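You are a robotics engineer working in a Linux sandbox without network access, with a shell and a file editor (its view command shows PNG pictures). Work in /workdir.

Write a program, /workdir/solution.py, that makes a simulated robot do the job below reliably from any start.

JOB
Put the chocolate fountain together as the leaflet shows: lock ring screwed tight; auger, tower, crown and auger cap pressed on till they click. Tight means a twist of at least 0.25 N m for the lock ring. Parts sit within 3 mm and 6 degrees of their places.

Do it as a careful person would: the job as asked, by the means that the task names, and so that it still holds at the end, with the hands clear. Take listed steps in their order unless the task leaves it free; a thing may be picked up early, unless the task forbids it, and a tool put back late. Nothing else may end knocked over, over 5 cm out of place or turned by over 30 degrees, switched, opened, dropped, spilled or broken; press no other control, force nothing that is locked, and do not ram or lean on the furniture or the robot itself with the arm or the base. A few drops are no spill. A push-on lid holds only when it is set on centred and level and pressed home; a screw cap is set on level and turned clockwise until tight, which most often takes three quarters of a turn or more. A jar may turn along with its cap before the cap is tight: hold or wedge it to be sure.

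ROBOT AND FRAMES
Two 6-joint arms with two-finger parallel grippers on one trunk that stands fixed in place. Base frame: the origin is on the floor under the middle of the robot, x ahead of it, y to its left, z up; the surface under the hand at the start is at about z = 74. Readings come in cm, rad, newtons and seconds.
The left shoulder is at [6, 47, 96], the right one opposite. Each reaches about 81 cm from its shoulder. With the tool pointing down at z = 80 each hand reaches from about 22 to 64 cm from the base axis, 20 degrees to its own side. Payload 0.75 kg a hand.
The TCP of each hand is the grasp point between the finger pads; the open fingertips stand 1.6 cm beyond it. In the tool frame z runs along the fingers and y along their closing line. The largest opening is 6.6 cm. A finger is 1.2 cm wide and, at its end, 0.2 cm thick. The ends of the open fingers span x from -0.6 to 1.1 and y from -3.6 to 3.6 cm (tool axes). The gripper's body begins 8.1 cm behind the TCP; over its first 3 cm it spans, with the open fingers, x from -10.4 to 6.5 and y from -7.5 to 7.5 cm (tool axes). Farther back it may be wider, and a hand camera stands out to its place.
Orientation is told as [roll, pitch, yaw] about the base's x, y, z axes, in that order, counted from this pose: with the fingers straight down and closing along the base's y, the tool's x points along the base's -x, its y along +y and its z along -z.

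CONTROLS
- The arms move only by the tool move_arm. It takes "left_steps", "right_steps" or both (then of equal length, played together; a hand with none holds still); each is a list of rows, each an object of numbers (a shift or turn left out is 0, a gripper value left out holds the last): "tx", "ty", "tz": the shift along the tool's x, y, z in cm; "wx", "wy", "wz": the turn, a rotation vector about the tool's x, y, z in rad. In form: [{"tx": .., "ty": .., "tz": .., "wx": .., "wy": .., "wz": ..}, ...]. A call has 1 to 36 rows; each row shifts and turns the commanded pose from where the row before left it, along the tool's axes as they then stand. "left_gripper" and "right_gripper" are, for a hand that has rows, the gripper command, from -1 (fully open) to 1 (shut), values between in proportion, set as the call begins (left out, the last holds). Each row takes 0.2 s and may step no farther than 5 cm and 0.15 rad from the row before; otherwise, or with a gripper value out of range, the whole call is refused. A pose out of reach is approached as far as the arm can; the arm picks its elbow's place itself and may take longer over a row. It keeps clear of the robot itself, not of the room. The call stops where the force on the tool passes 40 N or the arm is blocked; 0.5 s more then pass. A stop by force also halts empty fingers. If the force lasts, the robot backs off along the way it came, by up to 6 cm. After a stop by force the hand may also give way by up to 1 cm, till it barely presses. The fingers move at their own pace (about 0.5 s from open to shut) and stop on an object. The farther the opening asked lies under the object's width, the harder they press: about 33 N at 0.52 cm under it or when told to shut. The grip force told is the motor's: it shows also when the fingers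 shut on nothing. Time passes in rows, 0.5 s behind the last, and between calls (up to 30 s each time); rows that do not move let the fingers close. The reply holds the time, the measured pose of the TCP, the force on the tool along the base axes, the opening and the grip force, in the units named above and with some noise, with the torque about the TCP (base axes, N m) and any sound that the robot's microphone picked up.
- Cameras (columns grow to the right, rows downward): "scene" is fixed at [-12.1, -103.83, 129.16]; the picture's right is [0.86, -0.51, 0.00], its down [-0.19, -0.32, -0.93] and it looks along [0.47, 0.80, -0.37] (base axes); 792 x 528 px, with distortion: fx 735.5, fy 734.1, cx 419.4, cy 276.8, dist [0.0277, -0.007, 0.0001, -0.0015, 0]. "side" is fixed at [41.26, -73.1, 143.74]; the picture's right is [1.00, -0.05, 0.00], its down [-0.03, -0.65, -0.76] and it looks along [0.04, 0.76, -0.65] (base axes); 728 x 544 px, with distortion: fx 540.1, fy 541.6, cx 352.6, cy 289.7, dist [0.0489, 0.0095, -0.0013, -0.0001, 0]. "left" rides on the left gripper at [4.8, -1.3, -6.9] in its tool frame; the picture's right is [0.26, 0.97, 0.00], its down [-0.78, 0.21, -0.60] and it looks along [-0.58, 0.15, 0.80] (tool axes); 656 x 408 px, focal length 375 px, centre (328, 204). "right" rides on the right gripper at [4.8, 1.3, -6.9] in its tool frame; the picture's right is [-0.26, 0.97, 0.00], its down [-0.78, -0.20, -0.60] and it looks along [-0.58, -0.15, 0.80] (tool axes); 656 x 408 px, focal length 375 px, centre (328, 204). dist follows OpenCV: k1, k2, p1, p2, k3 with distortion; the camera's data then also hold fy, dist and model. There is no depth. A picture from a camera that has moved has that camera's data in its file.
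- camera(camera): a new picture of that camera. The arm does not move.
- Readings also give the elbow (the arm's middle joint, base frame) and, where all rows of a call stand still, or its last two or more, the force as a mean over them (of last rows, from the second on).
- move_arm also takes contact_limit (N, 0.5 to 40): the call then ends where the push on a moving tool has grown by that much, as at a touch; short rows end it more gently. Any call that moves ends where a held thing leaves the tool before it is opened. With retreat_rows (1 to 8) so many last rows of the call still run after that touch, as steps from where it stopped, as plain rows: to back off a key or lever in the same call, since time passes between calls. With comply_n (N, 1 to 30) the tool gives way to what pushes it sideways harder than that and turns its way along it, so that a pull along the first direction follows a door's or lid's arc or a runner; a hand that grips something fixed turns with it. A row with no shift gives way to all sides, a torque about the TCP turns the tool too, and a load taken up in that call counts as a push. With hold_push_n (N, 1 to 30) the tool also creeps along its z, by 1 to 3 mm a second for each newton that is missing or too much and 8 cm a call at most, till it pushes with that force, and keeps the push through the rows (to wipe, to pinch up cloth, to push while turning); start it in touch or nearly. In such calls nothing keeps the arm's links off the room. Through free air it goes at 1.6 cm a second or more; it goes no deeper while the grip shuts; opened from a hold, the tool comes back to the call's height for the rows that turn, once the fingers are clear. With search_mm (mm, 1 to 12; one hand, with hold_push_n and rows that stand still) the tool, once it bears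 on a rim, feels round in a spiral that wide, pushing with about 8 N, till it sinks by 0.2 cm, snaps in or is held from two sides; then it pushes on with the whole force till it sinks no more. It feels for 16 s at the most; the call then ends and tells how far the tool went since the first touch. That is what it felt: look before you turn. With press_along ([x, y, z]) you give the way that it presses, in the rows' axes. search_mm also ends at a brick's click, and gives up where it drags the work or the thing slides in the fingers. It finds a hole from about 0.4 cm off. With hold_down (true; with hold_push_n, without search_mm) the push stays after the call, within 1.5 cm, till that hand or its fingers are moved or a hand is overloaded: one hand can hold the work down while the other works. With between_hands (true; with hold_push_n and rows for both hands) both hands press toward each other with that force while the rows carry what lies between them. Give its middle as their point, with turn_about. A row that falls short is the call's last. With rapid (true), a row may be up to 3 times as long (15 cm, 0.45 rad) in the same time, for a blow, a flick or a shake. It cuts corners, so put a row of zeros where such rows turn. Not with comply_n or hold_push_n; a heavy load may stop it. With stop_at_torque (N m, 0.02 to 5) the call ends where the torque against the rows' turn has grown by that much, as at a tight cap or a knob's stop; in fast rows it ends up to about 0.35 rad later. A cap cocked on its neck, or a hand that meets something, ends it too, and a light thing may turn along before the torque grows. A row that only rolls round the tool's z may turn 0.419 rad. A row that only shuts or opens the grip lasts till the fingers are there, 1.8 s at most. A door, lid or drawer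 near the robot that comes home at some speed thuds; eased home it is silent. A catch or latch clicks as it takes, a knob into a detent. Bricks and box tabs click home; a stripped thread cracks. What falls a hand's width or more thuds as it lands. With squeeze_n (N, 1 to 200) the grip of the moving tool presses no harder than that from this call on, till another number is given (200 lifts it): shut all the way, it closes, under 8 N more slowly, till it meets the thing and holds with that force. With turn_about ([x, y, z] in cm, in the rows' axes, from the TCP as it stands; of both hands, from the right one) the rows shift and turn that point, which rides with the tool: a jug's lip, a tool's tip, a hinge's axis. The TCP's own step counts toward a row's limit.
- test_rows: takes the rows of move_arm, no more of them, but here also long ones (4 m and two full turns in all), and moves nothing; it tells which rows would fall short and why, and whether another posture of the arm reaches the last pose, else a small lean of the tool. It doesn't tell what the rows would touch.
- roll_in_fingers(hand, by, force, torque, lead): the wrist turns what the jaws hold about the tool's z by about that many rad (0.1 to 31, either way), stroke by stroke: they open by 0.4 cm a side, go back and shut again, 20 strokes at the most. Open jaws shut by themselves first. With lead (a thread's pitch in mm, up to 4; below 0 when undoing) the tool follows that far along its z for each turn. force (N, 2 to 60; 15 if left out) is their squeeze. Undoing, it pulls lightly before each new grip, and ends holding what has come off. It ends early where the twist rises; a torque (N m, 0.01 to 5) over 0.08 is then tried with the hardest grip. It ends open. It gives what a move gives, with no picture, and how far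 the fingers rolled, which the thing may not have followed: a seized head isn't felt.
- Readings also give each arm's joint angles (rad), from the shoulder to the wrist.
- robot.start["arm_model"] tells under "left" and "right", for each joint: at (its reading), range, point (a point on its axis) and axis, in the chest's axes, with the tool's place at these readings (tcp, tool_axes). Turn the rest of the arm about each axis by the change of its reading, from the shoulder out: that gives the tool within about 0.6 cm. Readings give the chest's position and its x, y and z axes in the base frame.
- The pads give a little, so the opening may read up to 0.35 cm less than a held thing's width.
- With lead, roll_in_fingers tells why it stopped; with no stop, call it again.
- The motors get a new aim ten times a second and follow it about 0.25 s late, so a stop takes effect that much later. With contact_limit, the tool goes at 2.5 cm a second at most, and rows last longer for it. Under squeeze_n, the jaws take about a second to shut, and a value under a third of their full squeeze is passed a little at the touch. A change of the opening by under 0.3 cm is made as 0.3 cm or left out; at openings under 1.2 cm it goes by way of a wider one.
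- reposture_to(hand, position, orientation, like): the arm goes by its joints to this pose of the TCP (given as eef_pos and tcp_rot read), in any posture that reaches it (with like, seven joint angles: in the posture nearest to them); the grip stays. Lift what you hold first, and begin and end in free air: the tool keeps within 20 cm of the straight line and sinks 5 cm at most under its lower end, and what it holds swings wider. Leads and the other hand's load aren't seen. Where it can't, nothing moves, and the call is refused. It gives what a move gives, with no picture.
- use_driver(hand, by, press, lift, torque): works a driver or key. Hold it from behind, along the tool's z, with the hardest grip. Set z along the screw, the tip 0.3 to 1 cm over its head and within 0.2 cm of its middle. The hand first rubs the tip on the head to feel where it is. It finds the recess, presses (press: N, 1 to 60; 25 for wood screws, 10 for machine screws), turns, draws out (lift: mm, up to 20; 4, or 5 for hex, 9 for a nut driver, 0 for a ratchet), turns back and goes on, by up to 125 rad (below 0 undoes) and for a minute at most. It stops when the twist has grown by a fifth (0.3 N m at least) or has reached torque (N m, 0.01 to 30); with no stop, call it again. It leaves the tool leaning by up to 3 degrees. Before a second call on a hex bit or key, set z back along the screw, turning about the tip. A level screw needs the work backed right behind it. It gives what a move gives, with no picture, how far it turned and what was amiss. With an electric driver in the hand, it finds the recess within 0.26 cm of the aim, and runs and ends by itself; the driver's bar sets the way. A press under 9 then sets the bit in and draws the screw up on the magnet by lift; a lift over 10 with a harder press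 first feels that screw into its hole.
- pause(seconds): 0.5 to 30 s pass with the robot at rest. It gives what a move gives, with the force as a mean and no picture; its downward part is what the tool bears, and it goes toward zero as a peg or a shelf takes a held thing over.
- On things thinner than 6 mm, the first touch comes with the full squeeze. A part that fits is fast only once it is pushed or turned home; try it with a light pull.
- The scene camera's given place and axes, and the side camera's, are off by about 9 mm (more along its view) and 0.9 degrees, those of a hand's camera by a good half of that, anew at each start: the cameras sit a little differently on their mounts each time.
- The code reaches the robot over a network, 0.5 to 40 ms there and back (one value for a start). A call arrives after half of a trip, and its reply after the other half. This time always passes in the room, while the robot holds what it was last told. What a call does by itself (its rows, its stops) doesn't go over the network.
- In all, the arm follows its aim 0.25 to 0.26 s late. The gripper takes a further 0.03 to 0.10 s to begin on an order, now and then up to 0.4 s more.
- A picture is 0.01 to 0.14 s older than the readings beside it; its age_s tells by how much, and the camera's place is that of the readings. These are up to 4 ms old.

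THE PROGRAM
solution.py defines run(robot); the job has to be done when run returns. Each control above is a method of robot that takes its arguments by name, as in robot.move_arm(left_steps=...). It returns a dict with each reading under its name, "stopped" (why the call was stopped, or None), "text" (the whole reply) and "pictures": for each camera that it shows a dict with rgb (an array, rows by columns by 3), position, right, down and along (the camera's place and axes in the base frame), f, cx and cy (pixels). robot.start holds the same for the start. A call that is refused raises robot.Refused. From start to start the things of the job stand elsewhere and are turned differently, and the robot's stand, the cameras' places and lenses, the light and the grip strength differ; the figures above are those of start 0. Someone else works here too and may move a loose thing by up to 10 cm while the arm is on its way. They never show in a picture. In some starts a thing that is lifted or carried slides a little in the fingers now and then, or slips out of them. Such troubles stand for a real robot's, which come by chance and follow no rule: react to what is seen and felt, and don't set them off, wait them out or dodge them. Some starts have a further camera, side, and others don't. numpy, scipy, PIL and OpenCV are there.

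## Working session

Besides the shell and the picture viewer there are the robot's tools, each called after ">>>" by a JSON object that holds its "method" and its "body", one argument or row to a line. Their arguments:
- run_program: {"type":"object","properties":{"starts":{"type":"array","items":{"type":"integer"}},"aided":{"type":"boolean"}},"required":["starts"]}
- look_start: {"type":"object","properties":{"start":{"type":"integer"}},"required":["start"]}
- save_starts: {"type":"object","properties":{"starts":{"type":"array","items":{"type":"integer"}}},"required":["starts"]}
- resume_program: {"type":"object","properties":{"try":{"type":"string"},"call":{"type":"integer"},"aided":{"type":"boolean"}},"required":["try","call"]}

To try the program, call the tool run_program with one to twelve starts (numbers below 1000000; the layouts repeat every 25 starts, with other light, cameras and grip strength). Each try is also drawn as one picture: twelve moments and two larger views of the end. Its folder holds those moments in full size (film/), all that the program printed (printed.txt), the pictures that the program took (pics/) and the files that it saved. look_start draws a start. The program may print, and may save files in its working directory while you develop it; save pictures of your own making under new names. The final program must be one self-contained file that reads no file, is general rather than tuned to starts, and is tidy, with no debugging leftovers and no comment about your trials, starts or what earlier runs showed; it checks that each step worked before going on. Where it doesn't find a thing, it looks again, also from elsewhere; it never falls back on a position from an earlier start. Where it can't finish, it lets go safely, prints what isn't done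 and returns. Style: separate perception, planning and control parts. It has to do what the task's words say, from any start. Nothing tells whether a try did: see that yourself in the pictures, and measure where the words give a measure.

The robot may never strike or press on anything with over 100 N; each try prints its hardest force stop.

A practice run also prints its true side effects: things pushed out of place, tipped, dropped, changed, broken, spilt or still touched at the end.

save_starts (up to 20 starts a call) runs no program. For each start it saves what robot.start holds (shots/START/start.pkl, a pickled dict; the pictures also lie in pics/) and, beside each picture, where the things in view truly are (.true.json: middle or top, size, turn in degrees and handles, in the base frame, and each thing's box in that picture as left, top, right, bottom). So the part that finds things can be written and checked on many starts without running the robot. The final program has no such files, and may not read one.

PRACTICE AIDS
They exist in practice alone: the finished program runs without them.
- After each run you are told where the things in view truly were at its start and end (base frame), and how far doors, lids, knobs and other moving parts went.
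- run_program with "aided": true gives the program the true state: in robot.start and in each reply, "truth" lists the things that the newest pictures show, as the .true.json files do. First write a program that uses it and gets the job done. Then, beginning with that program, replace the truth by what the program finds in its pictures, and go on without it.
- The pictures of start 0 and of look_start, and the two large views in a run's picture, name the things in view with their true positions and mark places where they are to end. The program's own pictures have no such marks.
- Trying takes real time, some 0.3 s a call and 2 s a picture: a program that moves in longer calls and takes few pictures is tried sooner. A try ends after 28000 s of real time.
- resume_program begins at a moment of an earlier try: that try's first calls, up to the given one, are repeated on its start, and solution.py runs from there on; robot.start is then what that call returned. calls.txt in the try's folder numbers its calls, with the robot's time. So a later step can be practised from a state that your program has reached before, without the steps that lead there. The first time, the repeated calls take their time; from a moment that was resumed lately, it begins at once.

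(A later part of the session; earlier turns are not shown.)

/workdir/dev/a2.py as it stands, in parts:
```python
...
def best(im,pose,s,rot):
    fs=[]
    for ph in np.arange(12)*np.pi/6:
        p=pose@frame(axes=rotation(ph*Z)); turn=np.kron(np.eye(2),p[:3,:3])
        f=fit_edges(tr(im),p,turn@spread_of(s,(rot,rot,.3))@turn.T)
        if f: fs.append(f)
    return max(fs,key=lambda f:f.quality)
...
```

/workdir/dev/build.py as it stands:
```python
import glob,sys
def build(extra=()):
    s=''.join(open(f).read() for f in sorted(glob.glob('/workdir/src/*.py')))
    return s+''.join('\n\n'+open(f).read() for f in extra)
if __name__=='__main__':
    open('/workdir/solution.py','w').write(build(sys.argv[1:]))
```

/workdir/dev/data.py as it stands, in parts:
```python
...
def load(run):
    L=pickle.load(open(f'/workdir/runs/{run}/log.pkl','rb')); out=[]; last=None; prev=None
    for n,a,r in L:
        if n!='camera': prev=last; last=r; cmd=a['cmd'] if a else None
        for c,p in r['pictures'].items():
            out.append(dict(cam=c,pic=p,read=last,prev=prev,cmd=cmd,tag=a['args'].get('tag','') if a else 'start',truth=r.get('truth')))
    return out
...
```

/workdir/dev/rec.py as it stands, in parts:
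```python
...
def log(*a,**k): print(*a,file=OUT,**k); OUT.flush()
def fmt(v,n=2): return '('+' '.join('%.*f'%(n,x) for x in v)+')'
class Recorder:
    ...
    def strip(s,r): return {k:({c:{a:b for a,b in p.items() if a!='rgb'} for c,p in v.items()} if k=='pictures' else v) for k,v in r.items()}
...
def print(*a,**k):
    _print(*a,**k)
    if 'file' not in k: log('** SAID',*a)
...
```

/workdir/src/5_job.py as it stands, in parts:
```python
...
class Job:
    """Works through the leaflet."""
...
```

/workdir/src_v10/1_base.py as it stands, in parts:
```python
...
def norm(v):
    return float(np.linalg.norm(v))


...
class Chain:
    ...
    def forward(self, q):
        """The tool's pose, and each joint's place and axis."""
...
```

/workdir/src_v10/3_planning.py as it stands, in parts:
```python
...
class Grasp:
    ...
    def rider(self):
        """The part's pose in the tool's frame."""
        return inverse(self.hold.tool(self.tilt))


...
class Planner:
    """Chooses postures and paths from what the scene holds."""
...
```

>>> {"method": "resume_program", "body": {
  "try": "054_start67",
  "call": 244,
  "aided": true
}}

```text
start 67: the program ran to its end; ended at 299 s after 1 calls; force stops 0; side effects: cf lock is still touched; picture: runs/056_start67/film.png
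truly, at the start (base frame, cm): fountain base middle [34.1, 8.0, 79.0], turned -10.0 degrees; fountain basin middle [36.8, 40.5, 76.0], turned -176.0 degrees; sealing ring middle [57.1, 30.1, 74.4], turned 104.0 degrees; large tier middle [39.1, -13.0, 75.8], turned 99.0 degrees; medium tier middle [52.7, 6.7, 75.5], turned 103.0 degrees; small tier middle [34.9, -29.1, 75.3], turned -113.0 degrees; lock ring middle [34.4, 24.3, 74.7], turned -76.0 degrees; auger middle [60.1, 43.4, 82.8], turned 54.0 degrees; fountain tower middle [52.1, -29.0, 76.2], turned -23.0 degrees; fountain crown middle [52.4, -14.3, 75.3], turned -93.0 degrees; auger cap middle [49.2, 43.8, 74.9], turned 102.0 degrees; auger block middle [60.1, 43.4, 74.9], turned -126.0 degrees; basket slat middle [43.5, -40.7, 76.4], turned 0.0 degrees
truly, at the end (base frame, cm): fountain base middle [31.9, 10.0, 79.0], turned -35.0 degrees; fountain basin middle [32.0, 10.0, 82.2], turned 135.0 degrees; sealing ring middle [31.9, 10.0, 81.0], turned 39.0 degrees; large tier middle [39.1, -13.0, 75.8], turned 99.0 degrees; medium tier middle [52.7, 6.7, 75.5], turned 103.0 degrees; small tier middle [34.9, -29.1, 75.3], turned -113.0 degrees; lock ring middle [31.9, 10.0, 82.1], turned -113.0 degrees; auger middle [60.1, 43.4, 82.8], turned 54.0 degrees; fountain tower middle [52.1, -29.0, 76.2], turned -23.0 degrees; fountain crown middle [52.4, -14.3, 75.3], turned -93.0 degrees; auger cap middle [49.2, 43.8, 74.9], turned 102.0 degrees; basket slat middle [43.5, -40.7, 76.4], turned 0.0 degrees; basket slat middle [43.5, -43.9, 76.4], turned 0.0 degrees; fountain leaflet middle [77.1, 0.2, 87.3], turned -75.0 degrees; slat block middle [43.5, -45.5, 74.9], turned -90.0 degrees; basket slat middle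 [43.5, -47.1, 76.4], turned 0.0 degrees
t: 299.2
left_eef_pos: [31.07, 9.45, 83.74]
left_tcp_rot: [0.046, -0.056, -2.485]
left_contact_force: [-0.2, 2.4, 0.6]
left_wrist_torque: [0.39, 0.34, -0.44]
left_width: 4.81
left_finger_force: 31.9
left_joint angles: [0.958, 0.475, 0.0, 1.67, 0.065, 0.949, -1.562]
left_elbow: [16.91, 31.5, 119.98]
left joints allow a turn about the tool's z of: [1.396, -4.538]
stopped in row 19 (left hand): the torque grew by the amount asked; the commanded pose is now the measured one
fountain base [31.9, 10.0, 79.0] -35.0 0
lock ring [31.9, 10.0, 82.1] -113.0 0
```

>>> {"method": "resume_program", "body": {
  "try": "054_start67",
  "call": 245,
  "aided": true
}}

```text
start 67: the program ran to its end; ended at 300 s after 1 calls; force stops 0; side effects: cf lock is still touched; picture: runs/057_start67/film.png
truly, at the start (base frame, cm): fountain base middle [34.1, 8.0, 79.0], turned -10.0 degrees; fountain basin middle [36.8, 40.5, 76.0], turned -176.0 degrees; sealing ring middle [57.1, 30.1, 74.4], turned 104.0 degrees; large tier middle [39.1, -13.0, 75.8], turned 99.0 degrees; medium tier middle [52.7, 6.7, 75.5], turned 103.0 degrees; small tier middle [34.9, -29.1, 75.3], turned -113.0 degrees; lock ring middle [34.4, 24.3, 74.7], turned -76.0 degrees; auger middle [60.1, 43.4, 82.8], turned 54.0 degrees; fountain tower middle [52.1, -29.0, 76.2], turned -23.0 degrees; fountain crown middle [52.4, -14.3, 75.3], turned -93.0 degrees; auger cap middle [49.2, 43.8, 74.9], turned 102.0 degrees; auger block middle [60.1, 43.4, 74.9], turned -126.0 degrees; basket slat middle [43.5, -40.7, 76.4], turned 0.0 degrees
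truly, at the end (base frame, cm): fountain base middle [31.9, 10.0, 79.0], turned -35.0 degrees; fountain basin middle [32.0, 10.0, 82.2], turned 135.0 degrees; sealing ring middle [31.9, 10.0, 81.0], turned 39.0 degrees; large tier middle [39.1, -13.0, 75.8], turned 99.0 degrees; medium tier middle [52.7, 6.7, 75.5], turned 103.0 degrees; small tier middle [34.9, -29.1, 75.3], turned -113.0 degrees; lock ring middle [31.9, 10.0, 82.1], turned -112.0 degrees; auger middle [60.1, 43.4, 82.8], turned 54.0 degrees; fountain tower middle [52.1, -29.0, 76.2], turned -23.0 degrees; fountain crown middle [52.4, -14.3, 75.3], turned -93.0 degrees; auger cap middle [49.2, 43.8, 74.9], turned 102.0 degrees; basket slat middle [43.5, -40.7, 76.4], turned 0.0 degrees; basket slat middle [43.5, -43.9, 76.4], turned 0.0 degrees; fountain leaflet middle [77.1, 0.2, 87.3], turned -75.0 degrees; slat block middle [43.5, -45.5, 74.9], turned -90.0 degrees; basket slat middle [43.5, -47.1, 76.4], turned 0.0 degrees
t: 300.4
left_eef_pos: [31.07, 9.45, 83.75]
left_tcp_rot: [0.046, -0.054, -2.48]
left_contact_force: [0.5, 0.5, -3.0]
left_wrist_torque: [0.28, 0.09, -0.17]
left_width: 4.81
left_finger_force: 31.9
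left_joint angles: [0.958, 0.473, 0.0, 1.67, 0.063, 0.949, -1.555]
left_elbow: [16.91, 31.5, 119.98]
left joints allow a turn about the tool's z of: [1.396, -4.538]
fountain base [31.9, 10.0, 79.0] -35.0 0
lock ring [31.9, 10.0, 82.1] -112.0 0
```

```bash
cd /workdir; cp dev/final_v10.py solution.py
```

```text
(no output)
```

```bash
cd /workdir; grep -n "def arc" -A22 src/3_planning.py; ls runs/*/log.pkl | tr '\n' ' '; ls dev
```

```text
359:    def arc(self, hand, q, rider, goal, way, room, shift=0.0):
360-        """Postures that turn the rider about the goal's axis, one way, as far as the arm comfortably can.
361-
362-        The axis itself goes by a shift during the first quarter turn.
363-        """
364-        path = [q]
365-        for angle in np.arange(1, 30) * 7 * DEG:
366-            q = self.model.reach(hand, q, rider, shifted(spun(goal, way * angle), shift * min(1, angle / (90 * DEG))))
367-            if (q is None or abs(q - path[-1]).max() > 20 * DEG or room.body(q) < min(0.6, room.body(path[-1]) - 0.05)
368-                    or self.strain(q) > max(1.0, self.strain(path[-1]))
369-                    or self.model.reach(hand, q, None, backed(self.model.arm(hand, q)[0], STANDOFF)) is None):
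370-                break
371-            path.append(q)
372-        return path[1:]
373-
374-    def viewpoints(self, hand, target, distance, elevations, room):
375-        """Postures from which a hand's camera has a point between its fingers, as (cost, posture, bearing)."""
376-        found, radial = [], self.model.chains[hand].azimuth(target)
377-        for turn, elevation, farther in itertools.product(range(-90, 91, 15), elevations, (0, 6)):
378-            seen = np.array([4.8, 0, -6.9]) + (distance + farther) * np.array([-np.sin(28 * DEG), 0, np.cos(28 * DEG)])
379-            axes = leaning(radial + turn * DEG, (62 - elevation) * DEG)
380-            q = self.posture(hand, frame(seen), frame(target, axes))
381-            if q is not None and (target - axes @ seen)[0] > Terrain.DECK_EDGE - 2:
runs/003_start0/log.pkl runs/004_start0/log.pkl runs/007_start0/log.pkl runs/008_start0/log.pkl runs/008_start1/log.pkl runs/008_start10/log.pkl runs/008_start11/log.pkl runs/008_start13/log.pkl runs/008_start2/log.pkl runs/008_start3/log.pkl runs/008_start4/log.pkl runs/008_start5/log.pkl runs/008_start6/log.pkl runs/008_start7/log.pkl runs/008_start8/log.pkl runs/009_start0/log.pkl runs/009_start1/log.pkl runs/009_start2/log.pkl runs/009_start3/log.pkl runs/010_start0/log.pkl runs/011_start0/log.pkl runs/012_start0/log.pkl runs/013_start0/log.pkl runs/014_start0/log.pkl runs/015_start0/log.pkl runs/016_start0/log.pkl runs/017_start0/log.pkl runs/018_start0/log.pkl runs/019_start0/log.pkl runs/020_start0/log.pkl runs/021_start1/log.pkl runs/021_start2/log.pkl runs/021_start3/log.pkl runs/021_start4/log.pkl runs/022_start1/log.pkl runs/022_start2/log.pkl runs/022_start3/log.pkl runs/022_start4/log.pkl runs/023_start1/log.pkl runs/023_start2/log.pkl runs/023_start3/log.pkl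 runs/023_start4/log.pkl runs/024_start1/log.pkl runs/024_start5/log.pkl runs/024_start6/log.pkl runs/024_start7/log.pkl runs/024_start8/log.pkl runs/025_start10/log.pkl runs/025_start11/log.pkl runs/025_start6/log.pkl runs/025_start7/log.pkl runs/025_start8/log.pkl runs/025_start9/log.pkl runs/026_start10/log.pkl runs/026_start12/log.pkl runs/026_start13/log.pkl runs/026_start14/log.pkl runs/026_start6/log.pkl runs/026_start7/log.pkl runs/026_start8/log.pkl runs/026_start9/log.pkl runs/027_start12/log.pkl runs/027_start25/log.pkl runs/027_start26/log.pkl runs/027_start27/log.pkl runs/027_start28/log.pkl runs/027_start8/log.pkl runs/028_start29/log.pkl runs/028_start30/log.pkl runs/028_start31/log.pkl runs/028_start32/log.pkl runs/028_start34/log.pkl runs/028_start35/log.pkl runs/028_start36/log.pkl runs/028_start38/log.pkl runs/028_start39/log.pkl runs/028_start52/log.pkl runs/029_start29/log.pkl runs/030_start29/log.pkl runs/031_start29/log.pkl runs/032_start29/log.pkl runs/033_start50/log.pkl runs/033_start51/log.pkl runs/033_start53/log.pkl runs/033_start54/log.pkl runs/033_start55/log.pkl runs/033_start56/log.pkl runs/033_start57/log.pkl runs/033_start58/log.pkl runs/033_start59/log.pkl runs/033_start60/log.pkl runs/033_start61/log.pkl runs/033_start62/log.pkl runs/034_start57/log.pkl runs/035_start61/log.pkl runs/036_start58/log.pkl runs/037_start55/log.pkl runs/038_start61/log.pkl runs/039_start58/log.pkl runs/040_start56/log.pkl runs/041_start63/log.pkl runs/041_start64/log.pkl runs/041_start75/log.pkl runs/041_start76/log.pkl runs/041_start77/log.pkl runs/041_start78/log.pkl runs/041_start79/log.pkl runs/041_start80/log.pkl runs/041_start81/log.pkl runs/041_start82/log.pkl runs/042_start101/log.pkl runs/042_start104/log.pkl runs/042_start105/log.pkl runs/042_start83/log.pkl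 runs/042_start84/log.pkl runs/042_start85/log.pkl runs/042_start86/log.pkl runs/042_start87/log.pkl runs/042_start88/log.pkl runs/042_start89/log.pkl runs/043_start88/log.pkl runs/044_start105/log.pkl runs/045_start105/log.pkl runs/047_start18/log.pkl runs/047_start19/log.pkl runs/047_start20/log.pkl runs/049_start15/log.pkl runs/049_start16/log.pkl runs/049_start18/log.pkl runs/049_start19/log.pkl runs/049_start20/log.pkl runs/049_start21/log.pkl runs/049_start22/log.pkl runs/049_start24/log.pkl runs/051_start16/log.pkl runs/051_start21/log.pkl runs/051_start41/log.pkl runs/051_start45/log.pkl runs/052_start41/log.pkl runs/053_start41/log.pkl _sol.py
a1.py
a2.py
a3.py
a4.py
a5.py
base_creep41.png
basemove.py
bench.py
bench_new.pkl
bench_old.pkl
build.py
bundle.py
capv.py
carry.py
colstat.py
cover.py
d1.py
d2.py
d3.py
d4.py
d5.py
d6.py
d7.py
d8.py
d9.py
data.py
drop.py
e1.py
e2.py
e3.py
e4.py
e5.py
ed.py
err.py
final_v10.py
final_v9.py
fingerfit.py
fingers.pkl
g1.py
g2.py
g3.py
g4.py
g5.py
h1.py
h2.py
h3.py
h4.py
h5.py
h6.py
h7.py
inv.py
inv2.py
inv3.py
inv4.py
j1.py
j2.py
j3.py
j4.py
j5.py
kin1.py
kin2.py
kit.py
moves.pkl
off.py
ov0.png
ov1.png
ov2.py
ov3.py
overview.py
p1.py
p2.py
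pics.py
piv.py
probe.py
re1.txt
re_a.pkl
re_a_p1_p2_roll_play_soft.pkl
re_a_roll1_roll_rplay_soft.pkl
rec.py
refilter.py
refilter2.py
replay.py
res.sh
resume.py
s1.py
scr.py
sheet.py
show.sh
stress.py
sum.sh
t1.py
t2.py
t3.py
t4.py
t5.py
t6.py
t_route.py
t_str.py
tools.py
v.png
v2.png
v3.png
variants.py
vis.py
wr.py
x1.py
x2.py
x3.py
x4.py
```

```bash
cd /workdir; sed -n 1,369p src/1_base.py
```

```text
"""Puts the chocolate fountain together with two arms.

Perception  fits the parts' outlines to the hand cameras' pictures. One Kalman filter holds
            the parts' poses and the errors of both arms, which it learns along the way.
Planning    picks grasps, viewpoints and paths that are in reach and clear of everything.
Control     moves the soft arms joint by joint against their friction, and presses.
Job         goes through the leaflet's steps and checks each before it begins the next.

Lengths are in cm, angles in rad, and poses are 4 x 4 matrices in the base frame.
"""
import copy
import heapq
import itertools
from dataclasses import dataclass

import cv2
import numpy as np
from scipy.ndimage import distance_transform_edt, grey_closing, grey_opening
from scipy.spatial import cKDTree
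from scipy.spatial.transform import Rotation

TABLE = 74.0
HANDS = ("left", "right")
SIDE = {"left": 1.0, "right": -1.0}
OTHER = {"left": "right", "right": "left"}
X, Y, Z = np.eye(3)
DOWNWARD = np.diag([-1.0, 1.0, -1.0])
DEG = np.pi / 180


class Setback(Exception):
    """A step went wrong in a way that a fresh attempt may mend."""


# ======================================================================================
# Geometry
# ======================================================================================

def norm(v):
    return float(np.linalg.norm(v))


def unit(v):
    return np.asarray(v, float) / np.linalg.norm(v, axis=-1, keepdims=True)


def skew(v):
    return np.array([[0, -v[2], v[1]], [v[2], 0, -v[0]], [-v[1], v[0], 0]])


def rotation(vector):
    return cv2.Rodrigues(np.asarray(vector, float))[0]


def rotation_vector(matrix):
    return Rotation.from_matrix(matrix).as_rotvec()


def rotation_onto(a, b):
    """The smallest rotation that takes direction a to direction b."""
    axis = skew(a) @ b
    if norm(axis) < 1e-9:
        return np.eye(3) if a @ b > 0 else rotation(np.pi * unit(skew(a) @ [0.6, 0.8, 0.1]))
    return rotation(unit(axis) * np.arctan2(norm(axis), a @ b))


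def frame(position=(0, 0, 0), axes=np.eye(3)):
    pose = np.eye(4)
    pose[:3, :3], pose[:3, 3] = axes, position
    return pose


def inverse(pose):
    return frame(-pose[:3, 3] @ pose[:3, :3], pose[:3, :3].T)


def apply(pose, points):
    return np.asarray(points) @ pose[:3, :3].T + pose[:3, 3]


def shifted(pose, shift):
    return frame(pose[:3, 3] + shift, pose[:3, :3])


def spun(pose, angle):
    return pose @ frame(axes=rotation(angle * Z))


def backed(tool, distance):
    return shifted(tool, -distance * tool[:3, 2])


def nudged(pose, change):
    """The pose shifted by change[:3] and turned about its own origin by change[3:]."""
    return frame(pose[:3, 3] + change[:3], rotation(change[3:]) @ pose[:3, :3])


def difference(pose, other):
    """The change that takes other to pose."""
    return np.r_[pose[:3, 3] - other[:3, 3], rotation_vector(pose[:3, :3] @ other[:3, :3].T)]


def upright_on(goal, pose):
    """The goal, turned about its own z axis so as to be nearest to a pose."""
    return frame(goal[:3, 3], rotation_onto(pose[:3, 2], goal[:3, 2]) @ pose[:3, :3])


def leaning(azimuth, tilt):
    """Tool axes that lean from straight down toward an azimuth, the hand camera underneath."""
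    return rotation(azimuth * Z) @ rotation(-tilt * Y) @ DOWNWARD


def circles(outline, count):
    """Points on the circles that (radius, height) pairs sweep about the z axis."""
    angle = np.arange(count) * 2 * np.pi / count
    return np.array([(r * np.cos(a), r * np.sin(a), z) for r, z in outline for a in angle])


# ======================================================================================
# The parts
# ======================================================================================

class Shape:
    """A turned part. Its outline runs clockwise as (radius, height, shows as a crease)."""

    CELL = 0.1
    PHASES = (0.0,)

    def __init__(self, colour, outline, bulk=0.0):
        outline = np.array(outline, float)
        self.colour, self.bulk = colour, bulk
        self.corners, self.creases = outline[:, :2], outline[:, 2] > 0
        self.sides = np.roll(self.corners, -1, 0) - self.corners
        self.normals = unit(self.sides[:, ::-1] * [-1, 1])
        self.radius, self.height = self.corners.max(0)
        self.middle, self.end_for_end = Z * self.height / 2, frame(Z * self.height, DOWNWARD)
        self.size = np.hypot(self.radius, self.height / 2)
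        skin = np.array([corner + side * u for corner, side in zip(self.corners, self.sides)
                         for u in np.arange(0, 1, 1.5 / max(norm(side), 1.5))])
        self.surface = circles(skin + [bulk, 0], int(6 + 2 * self.radius))
        areas = np.cumsum(np.linalg.norm(self.sides, axis=1) * (self.corners[:, 0] + self.sides[:, 0] / 2))
        side, u = np.divmod(np.interp(np.arange(0.5, 80) / 80, np.r_[0, areas / areas[-1]], range(len(areas) + 1)), 1)
        side, angle = side.astype(int), np.arange(80) * 2.4
        r, z = (self.corners[side] + u[:, None] * self.sides[side] - 0.12 * self.normals[side]).T
        self.inside = np.c_[r * np.cos(angle), r * np.sin(angle), z]
        self.hull = circles(cv2.convexHull(self.corners.astype(np.float32))[:, 0] + [bulk, 0], 16)
        solid = np.ones((450, 220), np.uint8)
        cv2.fillPoly(solid, [np.round((self.corners + [0, 12]) / self.CELL).astype(np.int32)], 0)
        self.distances = distance_transform_edt(solid) * self.CELL - bulk

    def distance(self, points):
        """Distance from points in the part's frame to the part."""
        column = np.minimum(np.hypot(points[:, 0], points[:, 1]) / self.CELL + 0.5, 219)
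        row = np.clip((points[:, 2] + 12) / self.CELL + 0.5, 0, 449)
        return self.distances[row.astype(int), column.astype(int)]

    def contour(self, eye, spacing):
        """Points and tangents of the silhouettes and creases that face an eye."""
        reach, azimuth = np.hypot(eye[0], eye[1]) + 1e-9, np.arctan2(eye[1], eye[0])
        rows = []
        for i, (r, z) in enumerate(self.corners):
            before, after = self.normals[i - 1], self.normals[i]
            if r > 0:
                angle = np.linspace(0, 2 * np.pi, max(20, int(2 * np.pi * r / spacing)), endpoint=False)
                first, second = (n[0] * (reach * np.cos(angle) - r) + n[1] * (eye[2] - z) > 0
                                 for n in (before, after))
                convex = before[0] * after[1] < before[1] * after[0]
                keep = ((first != second) & convex) | (first & second & self.creases[i])
                rows += [(r, z, a, 0, 0, 1) for a in angle[keep]]
            grazing = (after[0] * r - after[1] * (eye[2] - z)) / (max(after[0], 1e-9) * reach)
            if after[0] > 0.05 and abs(grazing) < 1:
                count = int(norm(self.sides[i]) / spacing)
                rows += [(*(self.corners[i] + self.sides[i] * (k + 0.5) / count),
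                          sign * np.arccos(grazing), after[1], -after[0], 0)
                         for k in range(count) for sign in (1, -1)]
        r, z, angle, outward, upward, around = np.array(rows).reshape(-1, 6).T
        cos, sin = np.cos(angle + azimuth), np.sin(angle + azimuth)
        return (np.c_[r * cos, r * sin, z],
                np.c_[outward * cos - around * sin, outward * sin + around * cos, upward])

    def hides(self, points, eye, skip):
        """Whether the part lies between each point and the eye, all in its frame."""
        length = np.linalg.norm(eye - points, axis=1, keepdims=True)
        ray = (eye - points) / length
        nr, nz = self.normals.T
        level = (self.normals * self.corners).sum(1)
        start, rate = level - nz * points[:, 2:], -nz * ray[:, 2:]
        a = nr ** 2 * (ray[:, :2] ** 2).sum(1)[:, None] - rate ** 2
        b = nr ** 2 * (ray[:, :2] * points[:, :2]).sum(1)[:, None] - start * rate
        c = nr ** 2 * (points[:, :2] ** 2).sum(1)[:, None] - start ** 2
        root = np.sqrt(np.maximum(b * b - a * c, 0))
        hidden = np.zeros(len(points), bool)
        for sign in (1, -1):
            t = (sign * root - b) / np.where(abs(a) < 1e-12, 1e-12, a)
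            r = np.hypot(points[:, :1] + t * ray[:, :1], points[:, 1:2] + t * ray[:, 1:2])
            z = points[:, 2:] + t * ray[:, 2:]
            along = ((r - self.corners[:, 0]) * self.sides[:, 0]
                     + (z - self.corners[:, 1]) * self.sides[:, 1]) / (self.sides ** 2).sum(1)
            hidden |= ((t > skip) & (t < length) & (along >= 0) & (along <= 1)
                       & (abs(nr * r + nz * z - level) < 1e-4)).any(1)
        return hidden


class Auger(Shape):
    """A shaft with a right-handed flight. How it is turned about its axis is tried out at each sight."""

    PHASES = np.arange(6) * np.pi / 3
    SHAFT, RIM, PITCH, THICKNESS, SPAN = 0.42, 0.93, 1.718, 0.1, (1.85, 13.85)

    def contour(self, eye, spacing):
        points, tangents = super().contour(eye, spacing)
        slope = self.PITCH / (2 * np.pi)
        angle = np.arange(*np.divide(self.SPAN, slope), 1.5 * spacing / self.RIM)
        outward = np.c_[np.cos(angle), np.sin(angle), 0 * angle]
        rim, onward = self.RIM * outward + slope * angle[:, None] * Z, np.cross(Z, outward) * self.RIM + slope * Z
        upper = (((eye - rim) * outward).sum(1) > 0) != (((eye - rim) * np.cross(outward, onward)).sum(1) > 0)
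        rim[:, 2] += self.THICKNESS * (upper - 0.5)
        aside = abs(rim @ unit(np.cross(Z, eye) + 1e-9)) > self.SHAFT + 0.05
        return np.vstack([points, rim[aside]]), np.vstack([tangents, unit(onward[aside])])

    def hides(self, points, eye, skip):
        path = points[:, None] + unit(eye - points)[:, None] * np.arange(0.25, 3.5, 0.2)[:, None]
        turns = np.floor(path[..., 2] / self.PITCH - np.unwrap(np.arctan2(path[..., 1], path[..., 0])) / (2 * np.pi))
        within = ((np.hypot(path[..., 0], path[..., 1]) < self.RIM)
                  & (path[..., 2] > self.SPAN[0]) & (path[..., 2] < self.SPAN[1]))
        crossing = (turns[:, 1:] != turns[:, :-1]) & within[:, 1:] & within[:, :-1]
        return super().hides(points, eye, skip) | crossing.any(1)


def tier(bore, collar, height, dome):
    return Shape("steel", [(bore, dome[0][1] - 0.25, 1), (bore, height, 1), (collar, height, 1),
                           (collar, dome[0][1], 1), *[(r, z, 0) for r, z in dome[1:]],
                           (dome[0][0], 0, 1), (dome[0][0] - 0.3, 0, 0)])


SHAPES = {
    "base": Shape("maroon", [(0, 8.7, 0), (0.5, 8.7, 0), (0.5, 9.89, 1), (0.62, 10, 0), (0.97, 10, 1),
                             (1.07, 9.88, 1), (1.07, 8.72, 1), (1.42, 8.72, 0), (1.48, 8.59, 0),
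                             (1.48, 6.17, 1), (5.38, 6.17, 1), (5.38, 5.85, 0), (6.45, 5.53, 0),
                             (6.84, 5.07, 0), (6.98, 4.17, 0), (7.4, 0.52, 0), (7.25, 0, 0), (0, 0, 0)]),
    "basin": Shape("steel", [(1.57, 0, 1), (1.57, 0.41, 1), (5.5, 0.41, 1), (8.53, 2.6, 1),
                             (8.53, 4, 1), (8.8, 4, 1), (8.8, 2.39, 1), (5.52, 0, 1)]),
    "large tier": tier(2.14, 2.51, 3.5, [(6.81, 2.37), (3.3, 2.24), (4.2, 2.0), (5.3, 1.6), (6.2, 0.92)]),
    "medium tier": tier(1.82, 2.19, 3.1, [(5.36, 1.97), (2.8, 1.88), (3.4, 1.7), (4.2, 1.34), (4.92, 0.75)]),
    "small tier": tier(1.5, 1.86, 2.7, [(4.02, 1.6), (2.25, 1.53), (2.7, 1.37), (3.25, 1.06), (3.72, 0.6)]),
    "tower": Shape("steel", [(1.13, 0, 1), (1.13, 13.5, 1), (1.45, 13.46, 1), (1.45, 10.83, 1),
                             (1.76, 10.82, 1), (1.76, 7.54, 1), (2.08, 7.53, 1), (2.08, 4.06, 1),
                             (2.42, 4.05, 1), (2.42, 0, 1)]),
    "crown": Shape("gold", [(1.52, 0, 1), (1.52, 0.96, 0), (1.14, 0.96, 1), (1.14, 1.32, 1), (2.44, 1.82, 1),
                            (2.44, 2.6, 1), (2.68, 2.6, 1), (2.68, 1.7, 1), (1.8, 1.15, 1), (1.8, 0, 1)]),
    "lock ring": Shape("black", [(1.53, 0, 1), (1.53, 1.4, 1), (2.46, 1.4, 1), (2.46, 0, 1)]),
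    "sealing ring": Shape("red", [(1.6, 0, 1), (1.6, 0.8, 1), (2.27, 0.8, 1), (2.27, 0, 1)]),
    "auger cap": Shape("black", [(0, 1.8, 0), (0.99, 1.8, 0), (1.15, 1.69, 0), (1.21, 1.55, 0),
                                 (1.21, 0, 1), (0.49, 0, 0), (0.4, 0.11, 1), (0.4, 1.0, 0), (0, 1.0, 0)]),
    "block": Shape("gold", [(0, 1.8, 0), (3, 1.8, 0), (3, 0, 0), (0, 0, 0)], bulk=1.2),
    "auger": Auger("steel", [(0, 16.6, 0), (0.28, 16.6, 0), (0.38, 16.5, 0), (0.38, 14.3, 0), (0.42, 14, 0),
                             (0.42, 1.8, 0), (0.45, 1.4, 0), (0.45, 0.06, 0), (0.39, 0, 0), (0, 0, 0)], bulk=0.55),
}


# ======================================================================================
# The robot's build
# ======================================================================================

FOCAL, CENTRE, PICTURE = 375.1, np.array([327.5, 203.5]), (408, 656)
OPENING = 6.6
FINGERTIP = 1.6
FINGER_EDGES = np.array([[(-1.94, 0.485, -3.27), (-0.16, -0.012, 1.59)],
                         [(-0.16, -0.01, 1.59), (0.8, -0.015, 1.59)],
                         [(0.805, 0.206, 1.59), (1.583, 1.887, -2.27)]])
FINGER = np.array([[(-0.16, 0, 1.6), (0.8, 0, 1.6), (0.8, 0.2, 1.6), (-0.16, 0.2, 1.6)],
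                   [(-2.6, 0.6, -5), (3.2, 0.6, -5), (2.9, 3.0, -5), (-2.0, 3.0, -5)]])


def slab(x, y, z):
    return np.array([[(x[0], y[0], level), (x[1], y[0], level), (x[1], y[1], level), (x[0], y[1], level)]
                     for level in z], float)


GRIPPER = [slab((-2.6, 3.0), (-6.3, 6.3), (-5, -8)), slab((-2.8, 2.8), (-7.5, 7.5), (-8, -11.3)),
           slab((4.0, 6.5), (-2.6, 2.6), (-6.2, -9.5)), slab((-11, -6), (-2.6, 2.6), (-9.5, -13.6)),
           slab((-6, 3.2), (-3, 3), (-11.3, -14.5)), slab((-3, 3), (-3.2, 3.2), (-14.5, -22))]


def fingers(width):
    return [FINGER * [1, side, 1] + side * Y * width / 2 for side in (1, -1)]


def shell(solid, spacing):
    """Points that cover a solid given as two facing quadrilaterals."""
    def steps(a, b):
        return np.linspace(0, 1, int(norm(a - b) / spacing) + 2)
    points = []
    for u in steps(solid[0, 0], solid[1, 0]):
        a, b, c, d = solid[0] + u * (solid[1] - solid[0])
        points += [a + v * (b - a) + w * (d - a + v * (a - b + c - d))
                   for v in steps(a, b) for w in steps(a, d) if {u, v, w} & {0, 1}]
    return np.array(points)


GRIPPER_POINTS = np.vstack([shell(solid, 2.6) for solid in GRIPPER])
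FINGER_POINTS = shell(FINGER, 1.3)


def nominal_mount(hand):
    """The hand camera's pose in the tool's frame, as drawn."""
    along = unit([-0.577, 0.1528 * SIDE[hand], 0.8023])
    right = unit([0.256 * SIDE[hand], 0.9667, 0])
    return frame([4.8, -1.3 * SIDE[hand], -6.9], np.array([right, np.cross(along, right), along]).T)


class Chain:
    """Kinematics of one arm."""

    UPPER_ARM, FOREARM, HAND = np.array([5.955, 0, 30.0]), 30.0, 19.97
    LOW = np.array([-3.054, -1.815, 0.22, -3.054, -1.83, -3.054])
    HIGH = np.array([3.054, 1.22, 3.1, 3.054, 2.19, 3.054])
    FLANGE = rotation(np.pi / 2 * Y)

    def __init__(self, hand, start):
        self.side = SIDE[hand]
        self.shoulder = np.add(start["chest position"], start["arm_model"][hand]["point"][1])

    def forward(self, q):
        """The tool's pose, and each joint's place and axis."""
        waist = rotation(-self.side * q[0] * Z)
        elbow = self.shoulder + waist @ rotation(q[1] * Y) @ self.UPPER_ARM
        forearm = waist @ rotation((q[1] + q[2] - np.pi / 2) * Y) @ rotation(-self.side * q[3] * X)
        wrist = elbow + forearm[:, 0] * self.FOREARM
        hand = forearm @ rotation(q[4] * Y) @ rotation(-self.side * q[5] * X)
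        places = np.array([self.shoulder, self.shoulder, elbow, elbow, wrist, wrist])
        axes = np.array([-self.side * Z, waist[:, 1], waist[:, 1], -self.side * forearm[:, 0],
                         forearm[:, 1], -self.side * hand[:, 0]])
        return frame(wrist + hand[:, 0] * self.HAND, hand @ self.FLANGE), places, axes

    def jacobian(self, q, point=None):
        pose, places, axes = self.forward(q)
        point = pose[:3, 3] if point is None else point
        return np.vstack([np.cross(axes, point - places).T, axes.T])

    def solutions(self, pose):
        """The joint angles that give a pose, for either way of bending the wrist."""
        wrist = pose[:3, 3] - pose[:3, 2] * self.HAND - self.shoulder
        upper, offset = norm(self.UPPER_ARM), np.arctan2(self.UPPER_ARM[0], self.UPPER_ARM[2])
        cos = (wrist @ wrist - upper ** 2 - self.FOREARM ** 2) / (2 * upper * self.FOREARM)
        if abs(cos) > 1:
            return []
        azimuth, bend = np.arctan2(wrist[1], wrist[0]), np.arccos(cos)
        lift = (np.pi / 2 - np.arctan2(wrist[2], norm(wrist[:2])) - offset
                - np.arctan2(self.FOREARM * np.sin(bend), upper + self.FOREARM * cos))
        forearm = rotation(azimuth * Z) @ rotation((lift + bend + offset - np.pi / 2) * Y)
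        m = forearm.T @ pose[:3, :3] @ self.FLANGE.T
        return [np.array([-self.side * azimuth, lift, bend + offset,
                          -self.side * np.arctan2(s * m[1, 0], -s * m[2, 0]),
                          s * np.arccos(np.clip(m[0, 0], -1, 1)),
                          -self.side * np.arctan2(s * m[0, 1], s * m[0, 2])]) for s in (1, -1)]

    def refined(self, q, pose):
        """Rounded joint readings, made to agree with the finer reading of the tool's pose."""
        scale = np.array([1, 1, 1, 20, 20, 20])
        for _ in range(2):
            jacobian = self.jacobian(q) * scale[:, None]
            error = difference(pose, self.forward(q)[0]) * scale
            q = q + np.linalg.solve(jacobian.T @ jacobian + np.eye(6), jacobian.T @ error)
        return q

    def azimuth(self, point):
        return np.arctan2(point[1] - self.shoulder[1], point[0] - self.shoulder[0])
```

```bash
cd /workdir; cat > dev/strokes.py <<'E'
import pickle,glob,sys,numpy as np
from scipy.spatial.transform import Rotation as R
D=np.diag([-1.,1,-1])
def pose(r,h): return np.array(r[h+'_eef_pos']),R.from_euler('xyz',r[h+'_tcp_rot']).as_matrix()@D
out=[]
for f in sorted(sum([glob.glob('runs/%s*/log.pkl'%p) for p in sys.argv[1:]],[])):
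    L=pickle.load(open(f,'rb')); last=None; s=''
    for n,k,r in L:
        if isinstance(r,str) or 'left_eef_pos' not in r: continue
        if n=='move_arm' and 'stop_at_torque' in k:
            h='left' if 'left_steps' in k else 'right'
            p,M=pose(last,h); p0=p.copy(); p1,M1=pose(r,h); best=None
            for row in k[h+'_steps']:
                p=p+M@[row.get(a,0) for a in('tx','ty','tz')]; M=M@R.from_rotvec([row.get(a,0) for a in('wx','wy','wz')]).as_matrix()
                a=R.from_matrix(M.T@M1).magnitude()
                if best is None or a<best[0]: best=(a,p.copy())
            s+=' %s%.1f/%.1f'%('S' if r['stopped'] else '',np.linalg.norm((p1-p0)[:2]),np.linalg.norm((p1-best[1])[:2]))
        last=r
    print(f.split('/')[1],s)
E
python dev/strokes.py 041 042 047 049 051 052 053
```

```text
041_start63  0.4/0.5 0.6/0.5 0.4/0.4 0.3/0.5 0.6/0.4 S0.4/0.7
041_start64  0.5/0.5 0.6/0.4 0.4/0.5 0.4/0.4 0.3/0.5 S0.1/0.6
041_start75  0.4/0.3 0.6/0.4 0.5/0.4 0.5/0.4 0.4/0.5 S0.4/0.7
041_start76  0.8/0.7 0.8/0.4 0.7/0.4 0.8/0.6 0.8/0.4 S0.8/0.3
041_start77  0.3/0.9 0.3/1.4 0.2/1.4 0.2/1.4 0.3/1.4 0.3/1.4 0.4/1.4 S0.3/1.3
041_start78  0.1/0.3 0.1/0.2 0.1/0.4 0.1/0.4 0.1/0.4 S0.1/0.7
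041_start79  0.3/0.5 0.1/0.4 0.4/0.4 0.2/0.4 0.2/0.5 S0.2/0.8
041_start80  0.5/0.2 0.6/0.2 0.5/0.2 0.7/0.3 0.6/0.3 S0.3/0.4
041_start81  0.4/0.3 0.1/0.3 0.3/0.2 0.1/0.3 0.1/0.3 S0.3/0.6
041_start82  0.6/0.4 0.6/0.4 0.3/0.5 0.3/0.5 0.4/0.5 S0.7/0.4
042_start101  0.6/0.6 0.8/0.5 0.6/0.7 0.4/0.5 0.5/0.4 S0.7/0.4
042_start104  0.7/0.2 0.9/0.3 0.4/0.4 0.6/0.3 0.8/0.4 S0.8/0.7
042_start105  0.5/0.4 0.5/0.3 0.5/0.2 0.5/0.3 0.7/0.2 S0.3/0.4
042_start83  0.3/0.9 0.1/1.9 0.1/1.8 0.6/2.0 0.4/1.9 0.1/2.2 0.1/2.2 0.1/2.0 S0.2/1.1
042_start84  0.6/0.2 0.8/0.3 0.9/0.4 0.6/0.5 0.6/0.5 S0.4/0.5
042_start85  0.4/0.4 0.5/0.3 0.4/0.5 0.5/0.5 0.6/0.5 S0.4/0.4
042_start86  0.3/0.7 0.3/1.2 0.4/1.2 0.3/1.2 0.3/1.3 0.3/1.3 0.2/1.5 0.3/1.6 0.5/1.7 0.2/1.8 0.5/1.9 0.0/2.2 S0.2/2.1
042_start87  0.3/0.6 0.3/0.8 0.4/0.8 0.4/0.8 0.4/0.8 S0.3/1.1
042_start88 
042_start89  0.6/0.5 0.7/0.3 0.7/0.4 0.6/0.4 0.7/0.6 S0.4/0.5
047_start18  0.2/0.6 0.3/1.1 0.3/1.1 0.3/1.1 0.3/1.1 0.2/1.1 0.3/1.1 S0.3/0.9
047_start19  0.2/0.9 0.1/1.4 0.1/1.4 0.0/1.5 0.1/1.5 0.1/1.4 0.3/1.5 0.1/1.5 S0.4/1.5
047_start20  0.6/0.3 0.7/0.3 0.7/0.2 0.4/0.3 0.7/0.4 S0.8/0.6
049_start15  0.2/0.8 0.5/1.2 0.5/1.3 0.3/1.3 0.4/1.3 0.3/1.4 0.3/1.3 0.3/1.3 0.3/1.3 0.3/1.2 0.4/1.3 0.2/1.2 0.4/1.2 S0.2/0.8 S0.1/0.6
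049_start16  0.1/0.6 0.3/1.2 0.7/1.2 0.5/1.2 0.4/1.2 0.3/1.2 0.6/1.2 S0.2/0.6
049_start18  0.5/0.9 0.7/1.5 0.5/1.5 0.6/1.4 0.6/1.5 0.6/1.4 0.6/1.4 S0.4/1.0
049_start19  0.2/0.8 0.2/1.5 0.2/1.5 0.1/1.6 0.1/1.6 0.1/1.6 0.3/1.6 0.1/1.6 0.2/1.6 S0.2/0.7
049_start20  0.6/0.3 0.5/0.3 0.7/0.3 0.6/0.3 0.8/0.3 S0.6/0.5
049_start21  0.4/0.8 0.6/1.2 0.5/1.2 0.6/1.2 0.4/1.2 0.5/1.4 0.5/1.3 0.4/1.4 0.4/1.4 0.5/1.6 0.4/1.9 0.4/1.9 S0.3/1.7 S0.0/0.5
049_start22  0.6/0.4 0.7/0.3 0.6/0.3 0.3/0.3 0.7/0.4 S0.3/0.5
049_start24  0.3/0.5 0.4/0.6 0.4/0.6 0.4/0.7 0.5/0.6 S0.4/0.9
051_start16  0.1/0.6 0.5/1.0 0.6/1.3 0.6/1.3 0.6/1.3 0.3/1.3 0.5/1.3 S0.2/0.7
051_start21  0.3/0.7 0.5/1.3 0.6/1.3 0.7/1.3 0.6/1.3 0.6/1.3 0.5/1.3 0.5/1.3 0.5/1.4 0.6/1.5 0.7/1.5 0.4/1.4 S0.2/1.2
051_start41  0.2/0.7 0.5/1.1 0.3/1.1 0.3/1.1 0.6/1.1 0.5/1.1 0.4/1.1 S0.1/0.5
051_start45  0.7/0.3 0.6/0.3 0.8/0.3 0.6/0.4 0.8/0.4 S0.4/0.5
052_start41  0.1/1.0 0.6/2.1 0.5/2.5 0.4/2.6 0.4/2.5 0.3/2.6 0.3/2.7 S0.1/0.7
053_start41  0.1/1.0 0.3/1.5 0.3/1.5 0.2/1.4 0.2/1.4 0.3/1.4 0.3/1.4 S0.3/0.7
```

```bash
cd /workdir; cat > dev/strokes2.py <<'E'
import pickle,glob,sys,numpy as np
from scipy.spatial.transform import Rotation as R
np.set_printoptions(linewidth=220,suppress=True,precision=2,floatmode='fixed',sign=' ')
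D=np.diag([-1.,1,-1])
def pose(r,h): return np.array(r[h+'_eef_pos']),R.from_euler('xyz',r[h+'_tcp_rot']).as_matrix()@D
L=pickle.load(open('runs/%s/log.pkl'%sys.argv[1],'rb'))
idx=[i for i,(n,k,r) in enumerate(L) if 'stop_at_torque' in k]
h='left' if 'left_steps' in L[idx[0]][1] else 'right'
p,M=pose(L[0][2],h)
for i,(n,k,r) in enumerate(L):
    if isinstance(r,str) or n in('camera','start'): continue
    if n=='reposture_to' and k['hand']==h: p,M=np.array(k['position']),R.from_euler('xyz',k['orientation']).as_matrix()@D
    elif h+'_steps' in k:
        for row in k[h+'_steps']:
            p=p+M@[row.get(a,0) for a in('tx','ty','tz')]; M=M@R.from_rotvec([row.get(a,0) for a in('wx','wy','wz')]).as_matrix()
    else: continue
    p1,M1=pose(r,h)
    if r['stopped']: p,M=p1,M1
    if idx[0]-4<=i<=idx[min(len(idx)-1,int(sys.argv[2]))]+3:
        extra=[l for l in r['text'].split('\n') if l.strip() and not l.startswith(('stops so far','t:','left_','right_','chest','left joints','right joints'))]
        print(i,n[:4],'%2d'%len(k.get(h+'_steps',[])),'T' if 'stop_at_torque' in k else ' ',p1,'aim-meas',p-p1,np.degrees(R.from_matrix(M@M1.T).as_rotvec()).round(1),'F',np.array(r[h+'_contact_force']),'w',r[h+'_width'],*extra)
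E
python dev/strokes2.py 053_start41 3; echo; python dev/strokes2.py 051_start45 2
```

```text
52 move  2   [ 50.87   8.64  83.59] aim-meas [-0.16  0.13 -0.17] [ 0.40  0.30 -0.00] F [-2.60  2.50  7.60] w 4.86
53 move 11 T [ 50.88   8.76  83.54] aim-meas [ 0.68  0.61  0.19] [ 0.30 -0.60  0.00] F [-9.50  3.90  4.60] w 4.86
54 move  3   [ 50.88   8.77  83.52] aim-meas [ 0.43 -0.34  1.84] [-1.40 -1.60  0.10] F [ 7.90 -4.30  1.90] w 4.86
57 move  1   [ 50.94   8.73  83.51] aim-meas [ 0.37 -0.30  1.85] [-1.20 -1.50  0.10] F [ 9.00 -5.60 -0.60] w 6.26
58 move 22   [ 51.08   8.72  84.23] aim-meas [ 0.23 -0.50  1.15] [-1.00 -1.20  0.40] F [-7.70 10.10  0.10] w 6.26
60 move  1   [ 51.12   8.61  84.27] aim-meas [ 0.19 -0.39  1.11] [-0.90 -1.00 -0.00] F [ 0.60 -0.40  2.40] w 4.89
61 move  2   [ 51.12   8.65  84.25] aim-meas [-0.51 -0.38 -0.26] [-0.60  1.20  0.20] F [ 6.30 -5.70 10.00] w 4.89
62 move 22 T [ 50.89   8.75  83.59] aim-meas [ 0.65  0.60  0.32] [ 0.50 -0.60 -0.20] F [-9.40  4.20  3.80] w 4.89
63 move  3   [ 50.90   8.76  83.57] aim-meas [ 0.43 -0.35  1.83] [-1.40 -1.70  0.30] F [ 7.40 -4.80  2.00] w 4.89
66 move  1   [ 50.93   8.72  83.57] aim-meas [ 0.40 -0.31  1.83] [-1.30 -1.60  0.20] F [ 9.00 -5.20 -0.60] w 6.18
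67 move 22   [ 51.12   8.60  84.05] aim-meas [ 0.16 -0.50  1.21] [-1.30 -1.10  0.10] F [-8.20 10.20  1.00] w 6.18
69 move  1   [ 51.08   8.58  84.03] aim-meas [ 0.20 -0.48  1.23] [-1.20 -1.20 -0.10] F [-8.60 10.80  0.40] w 4.89
70 move  2   [ 51.09   8.62  84.01] aim-meas [-0.53 -0.38 -0.26] [-0.70  1.10  0.10] F [ 3.90 -1.90 11.90] w 4.89
71 move 22 T [ 50.89   8.80  83.39] aim-meas [ 0.63  0.56  0.28] [ 0.50 -0.50 -0.00] F [-8.40  3.20  4.20] w 4.89
72 move  3   [ 50.90   8.81  83.37] aim-meas [ 0.42 -0.34  1.83] [-1.30 -1.60  0.20] F [10.10 -5.60  3.90] w 4.89
75 move  1   [ 50.93   8.81  83.23] aim-meas [ 0.39 -0.34  1.97] [-1.30 -1.60  0.10] F [ 1.70 -1.40 -0.40] w 6.18
76 move 22   [ 51.14   8.53  83.93] aim-meas [ 0.13 -0.49  1.24] [-1.20 -1.30  0.20] F [-9.00  9.70  0.80] w 6.18
78 move  1   [ 51.11   8.57  83.94] aim-meas [ 0.16 -0.53  1.23] [-1.10 -1.20 -0.20] F [-1.40  2.30  1.20] w 4.89
79 move  2   [ 51.11   8.63  83.92] aim-meas [-0.54 -0.37 -0.25] [-0.70  1.20  0.00] F [ 5.70 -5.60 11.40] w 4.89
80 move 22 T [ 50.93   8.75  83.27] aim-meas [ 0.55  0.56  0.32] [ 0.30 -0.70  0.10] F [-8.40  3.00  4.40] w 4.89
81 move  3   [ 50.95   8.74  83.27] aim-meas [ 0.39 -0.31  1.81] [-1.30 -1.60  0.10] F [-9.30  6.80 -0.60] w 4.89

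172 move  2   [ 49.04  11.65  83.92] aim-meas [ 0.01 -0.05  0.02] [-0.10 -0.10  0.00] F [-1.80  1.60  7.90] w 4.86
173 move 25 T [ 48.46  11.99  83.80] aim-meas [ 0.33 -0.10  1.54] [-1.20 -1.40 -0.60] F [ 7.60 -6.00  0.30] w 4.86
174 move  3   [ 48.45  12.00  83.80] aim-meas [ 0.49 -0.41  1.61] [-1.30 -1.60  0.10] F [-5.30  4.00 -0.70] w 4.86
177 move  1   [ 48.45  12.00  83.80] aim-meas [ 0.49 -0.41  1.61] [-1.30 -1.60  0.10] F [-3.70  3.50 -1.00] w 6.18
178 move 29   [ 49.00  12.07  83.76] aim-meas [ 0.59 -0.25  2.20] [-1.60 -2.00  0.80] F [ 4.70 -4.10 -2.80] w 6.18
179 move  1   [ 49.06  11.90  83.77] aim-meas [ 0.49 -0.47  1.64] [-1.50 -1.60 -0.30] F [-0.70  0.20 -0.40] w 6.18
180 move  1   [ 49.06  11.80  83.78] aim-meas [ 0.49 -0.37  1.63] [-1.50 -1.60 -0.20] F [-3.30  2.40  0.20] w 4.86
181 move  2   [ 49.08  11.80  83.76] aim-meas [ 0.02  0.01  0.05] [ 0.00 -0.10 -0.00] F [-0.60  1.40  8.30] w 4.86
182 move 29 T [ 48.47  11.99  83.63] aim-meas [ 0.33 -0.09  1.57] [-1.30 -1.40 -0.30] F [ 5.70 -4.80  2.50] w 4.86
183 move  3   [ 48.46  11.99  83.64] aim-meas [ 0.50 -0.41  1.61] [-1.30 -1.80  0.10] F [-8.10  7.40 -0.60] w 4.86
186 move  1   [ 48.55  11.91  83.84] aim-meas [ 0.41 -0.33  1.41] [-1.20 -1.60  0.10] F [-4.70  4.50 -0.20] w 6.18
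187 move 29   [ 49.15  11.86  83.72] aim-meas [ 0.37 -0.08  2.12] [-1.90 -1.80  0.70] F [ 9.00 -6.80 -2.80] w 6.18
188 move  1   [ 49.10  11.79  83.70] aim-meas [ 0.42 -0.01  2.14] [-1.60 -1.70  0.70] F [ 0.90 -1.80  0.20] w 4.86
189 move  2   [ 49.13  11.78  83.67] aim-meas [-0.05  0.06  0.05] [-0.10 -0.20 -0.10] F [-7.20  6.10  7.80] w 4.86
190 move 29 T [ 48.42  12.03  83.54] aim-meas [ 0.14 -0.09  1.56] [-1.30 -1.20 -0.00] F [ 6.20 -5.80  0.50] w 4.86
191 move  3   [ 48.42  12.03  83.54] aim-meas [ 0.43 -0.36  1.60] [-1.30 -1.60 -0.10] F [-4.70  4.00 -0.60] w 4.86
```

```bash
cd /workdir/dev; cat >> rec.py <<'E'
def _arced(s,r,hand,q,rider,goal,way,room,shift=0.0):
    if r:
        P=np.array([s.model.chains[hand].forward(x)[0][:3,3] for x in [q]+r])
        log('    ARC',way,len(r),'shift',fmt(np.zeros(3)+shift),'goal',fmt(goal[:3,3]),'rider',fmt(rider[:3,3]),'first',fmt(P[1]-P[0]),'mid',fmt(P[len(P)//2]-P[0]),'end',fmt(P[-1]-P[0]))
_stroke=Job.stroke
def _stroke2(s,*a):
    f=Planner.arc
    def g(p,*b,**k):
        r=f(p,*b,**k); _arced(p,r,*b,**k); return r
    Planner.arc=g
    try: return _stroke(s,*a)
    finally: Planner.arc=f
Job.stroke=_stroke2
E
cat > upto_ring.py <<'E'
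_acc=Job.accomplish
Job.accomplish=lambda s,action,step,n: _acc(s,action,step,n) if n<10 or step.name in ("basin","sealing ring","lock ring") else False
E
python build.py rec.py upto_ring.py
```

```text
(no output)
```

>>> {"method": "run_program", "body": {
  "starts": [67],
  "aided": true
}}

```text
start 67: the program ran to its end; ended at 308 s after 248 calls; force stops 0; side effects: none; picture: runs/058_start67/film.png
truly, at the start (base frame, cm): fountain base middle [34.1, 8.0, 79.0], turned -10.0 degrees; fountain basin middle [36.8, 40.5, 76.0], turned -176.0 degrees; sealing ring middle [57.1, 30.1, 74.4], turned 104.0 degrees; large tier middle [39.1, -13.0, 75.8], turned 99.0 degrees; medium tier middle [52.7, 6.7, 75.5], turned 103.0 degrees; small tier middle [34.9, -29.1, 75.3], turned -113.0 degrees; lock ring middle [34.4, 24.3, 74.7], turned -76.0 degrees; auger middle [60.1, 43.4, 82.8], turned 54.0 degrees; fountain tower middle [52.1, -29.0, 76.2], turned -23.0 degrees; fountain crown middle [52.4, -14.3, 75.3], turned -93.0 degrees; auger cap middle [49.2, 43.8, 74.9], turned 102.0 degrees; auger block middle [60.1, 43.4, 74.9], turned -126.0 degrees; basket slat middle [43.5, -40.7, 76.4], turned 0.0 degrees
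truly, at the end (base frame, cm): fountain base middle [34.0, 8.1, 79.0], turned -11.0 degrees; fountain basin middle [34.0, 8.0, 82.2], turned 162.0 degrees; sealing ring middle [34.0, 8.1, 81.0], turned 57.0 degrees; large tier middle [39.1, -13.0, 75.8], turned 99.0 degrees; medium tier middle [52.7, 6.7, 75.5], turned 103.0 degrees; small tier middle [34.9, -29.1, 75.3], turned -113.0 degrees; lock ring middle [34.0, 8.1, 82.1], turned -93.0 degrees; auger middle [60.1, 43.4, 82.8], turned 54.0 degrees; fountain tower middle [52.1, -29.0, 76.2], turned -23.0 degrees; fountain crown middle [52.4, -14.3, 75.3], turned -93.0 degrees; auger cap middle [49.2, 43.8, 74.9], turned 102.0 degrees; basket slat middle [43.5, -40.7, 76.4], turned 0.0 degrees; basket slat middle [43.5, -43.9, 76.4], turned 0.0 degrees; basket slat middle [43.5, -47.1, 76.4], turned 0.0 degrees; basket slat middle [43.5, -50.3, 76.4], turned 0.0 degrees; slat block middle [43.5, -45.5, 74.9], turned -90.0 degrees
Not put on: auger, tower, large tier, medium tier, small tier, crown, auger cap
```

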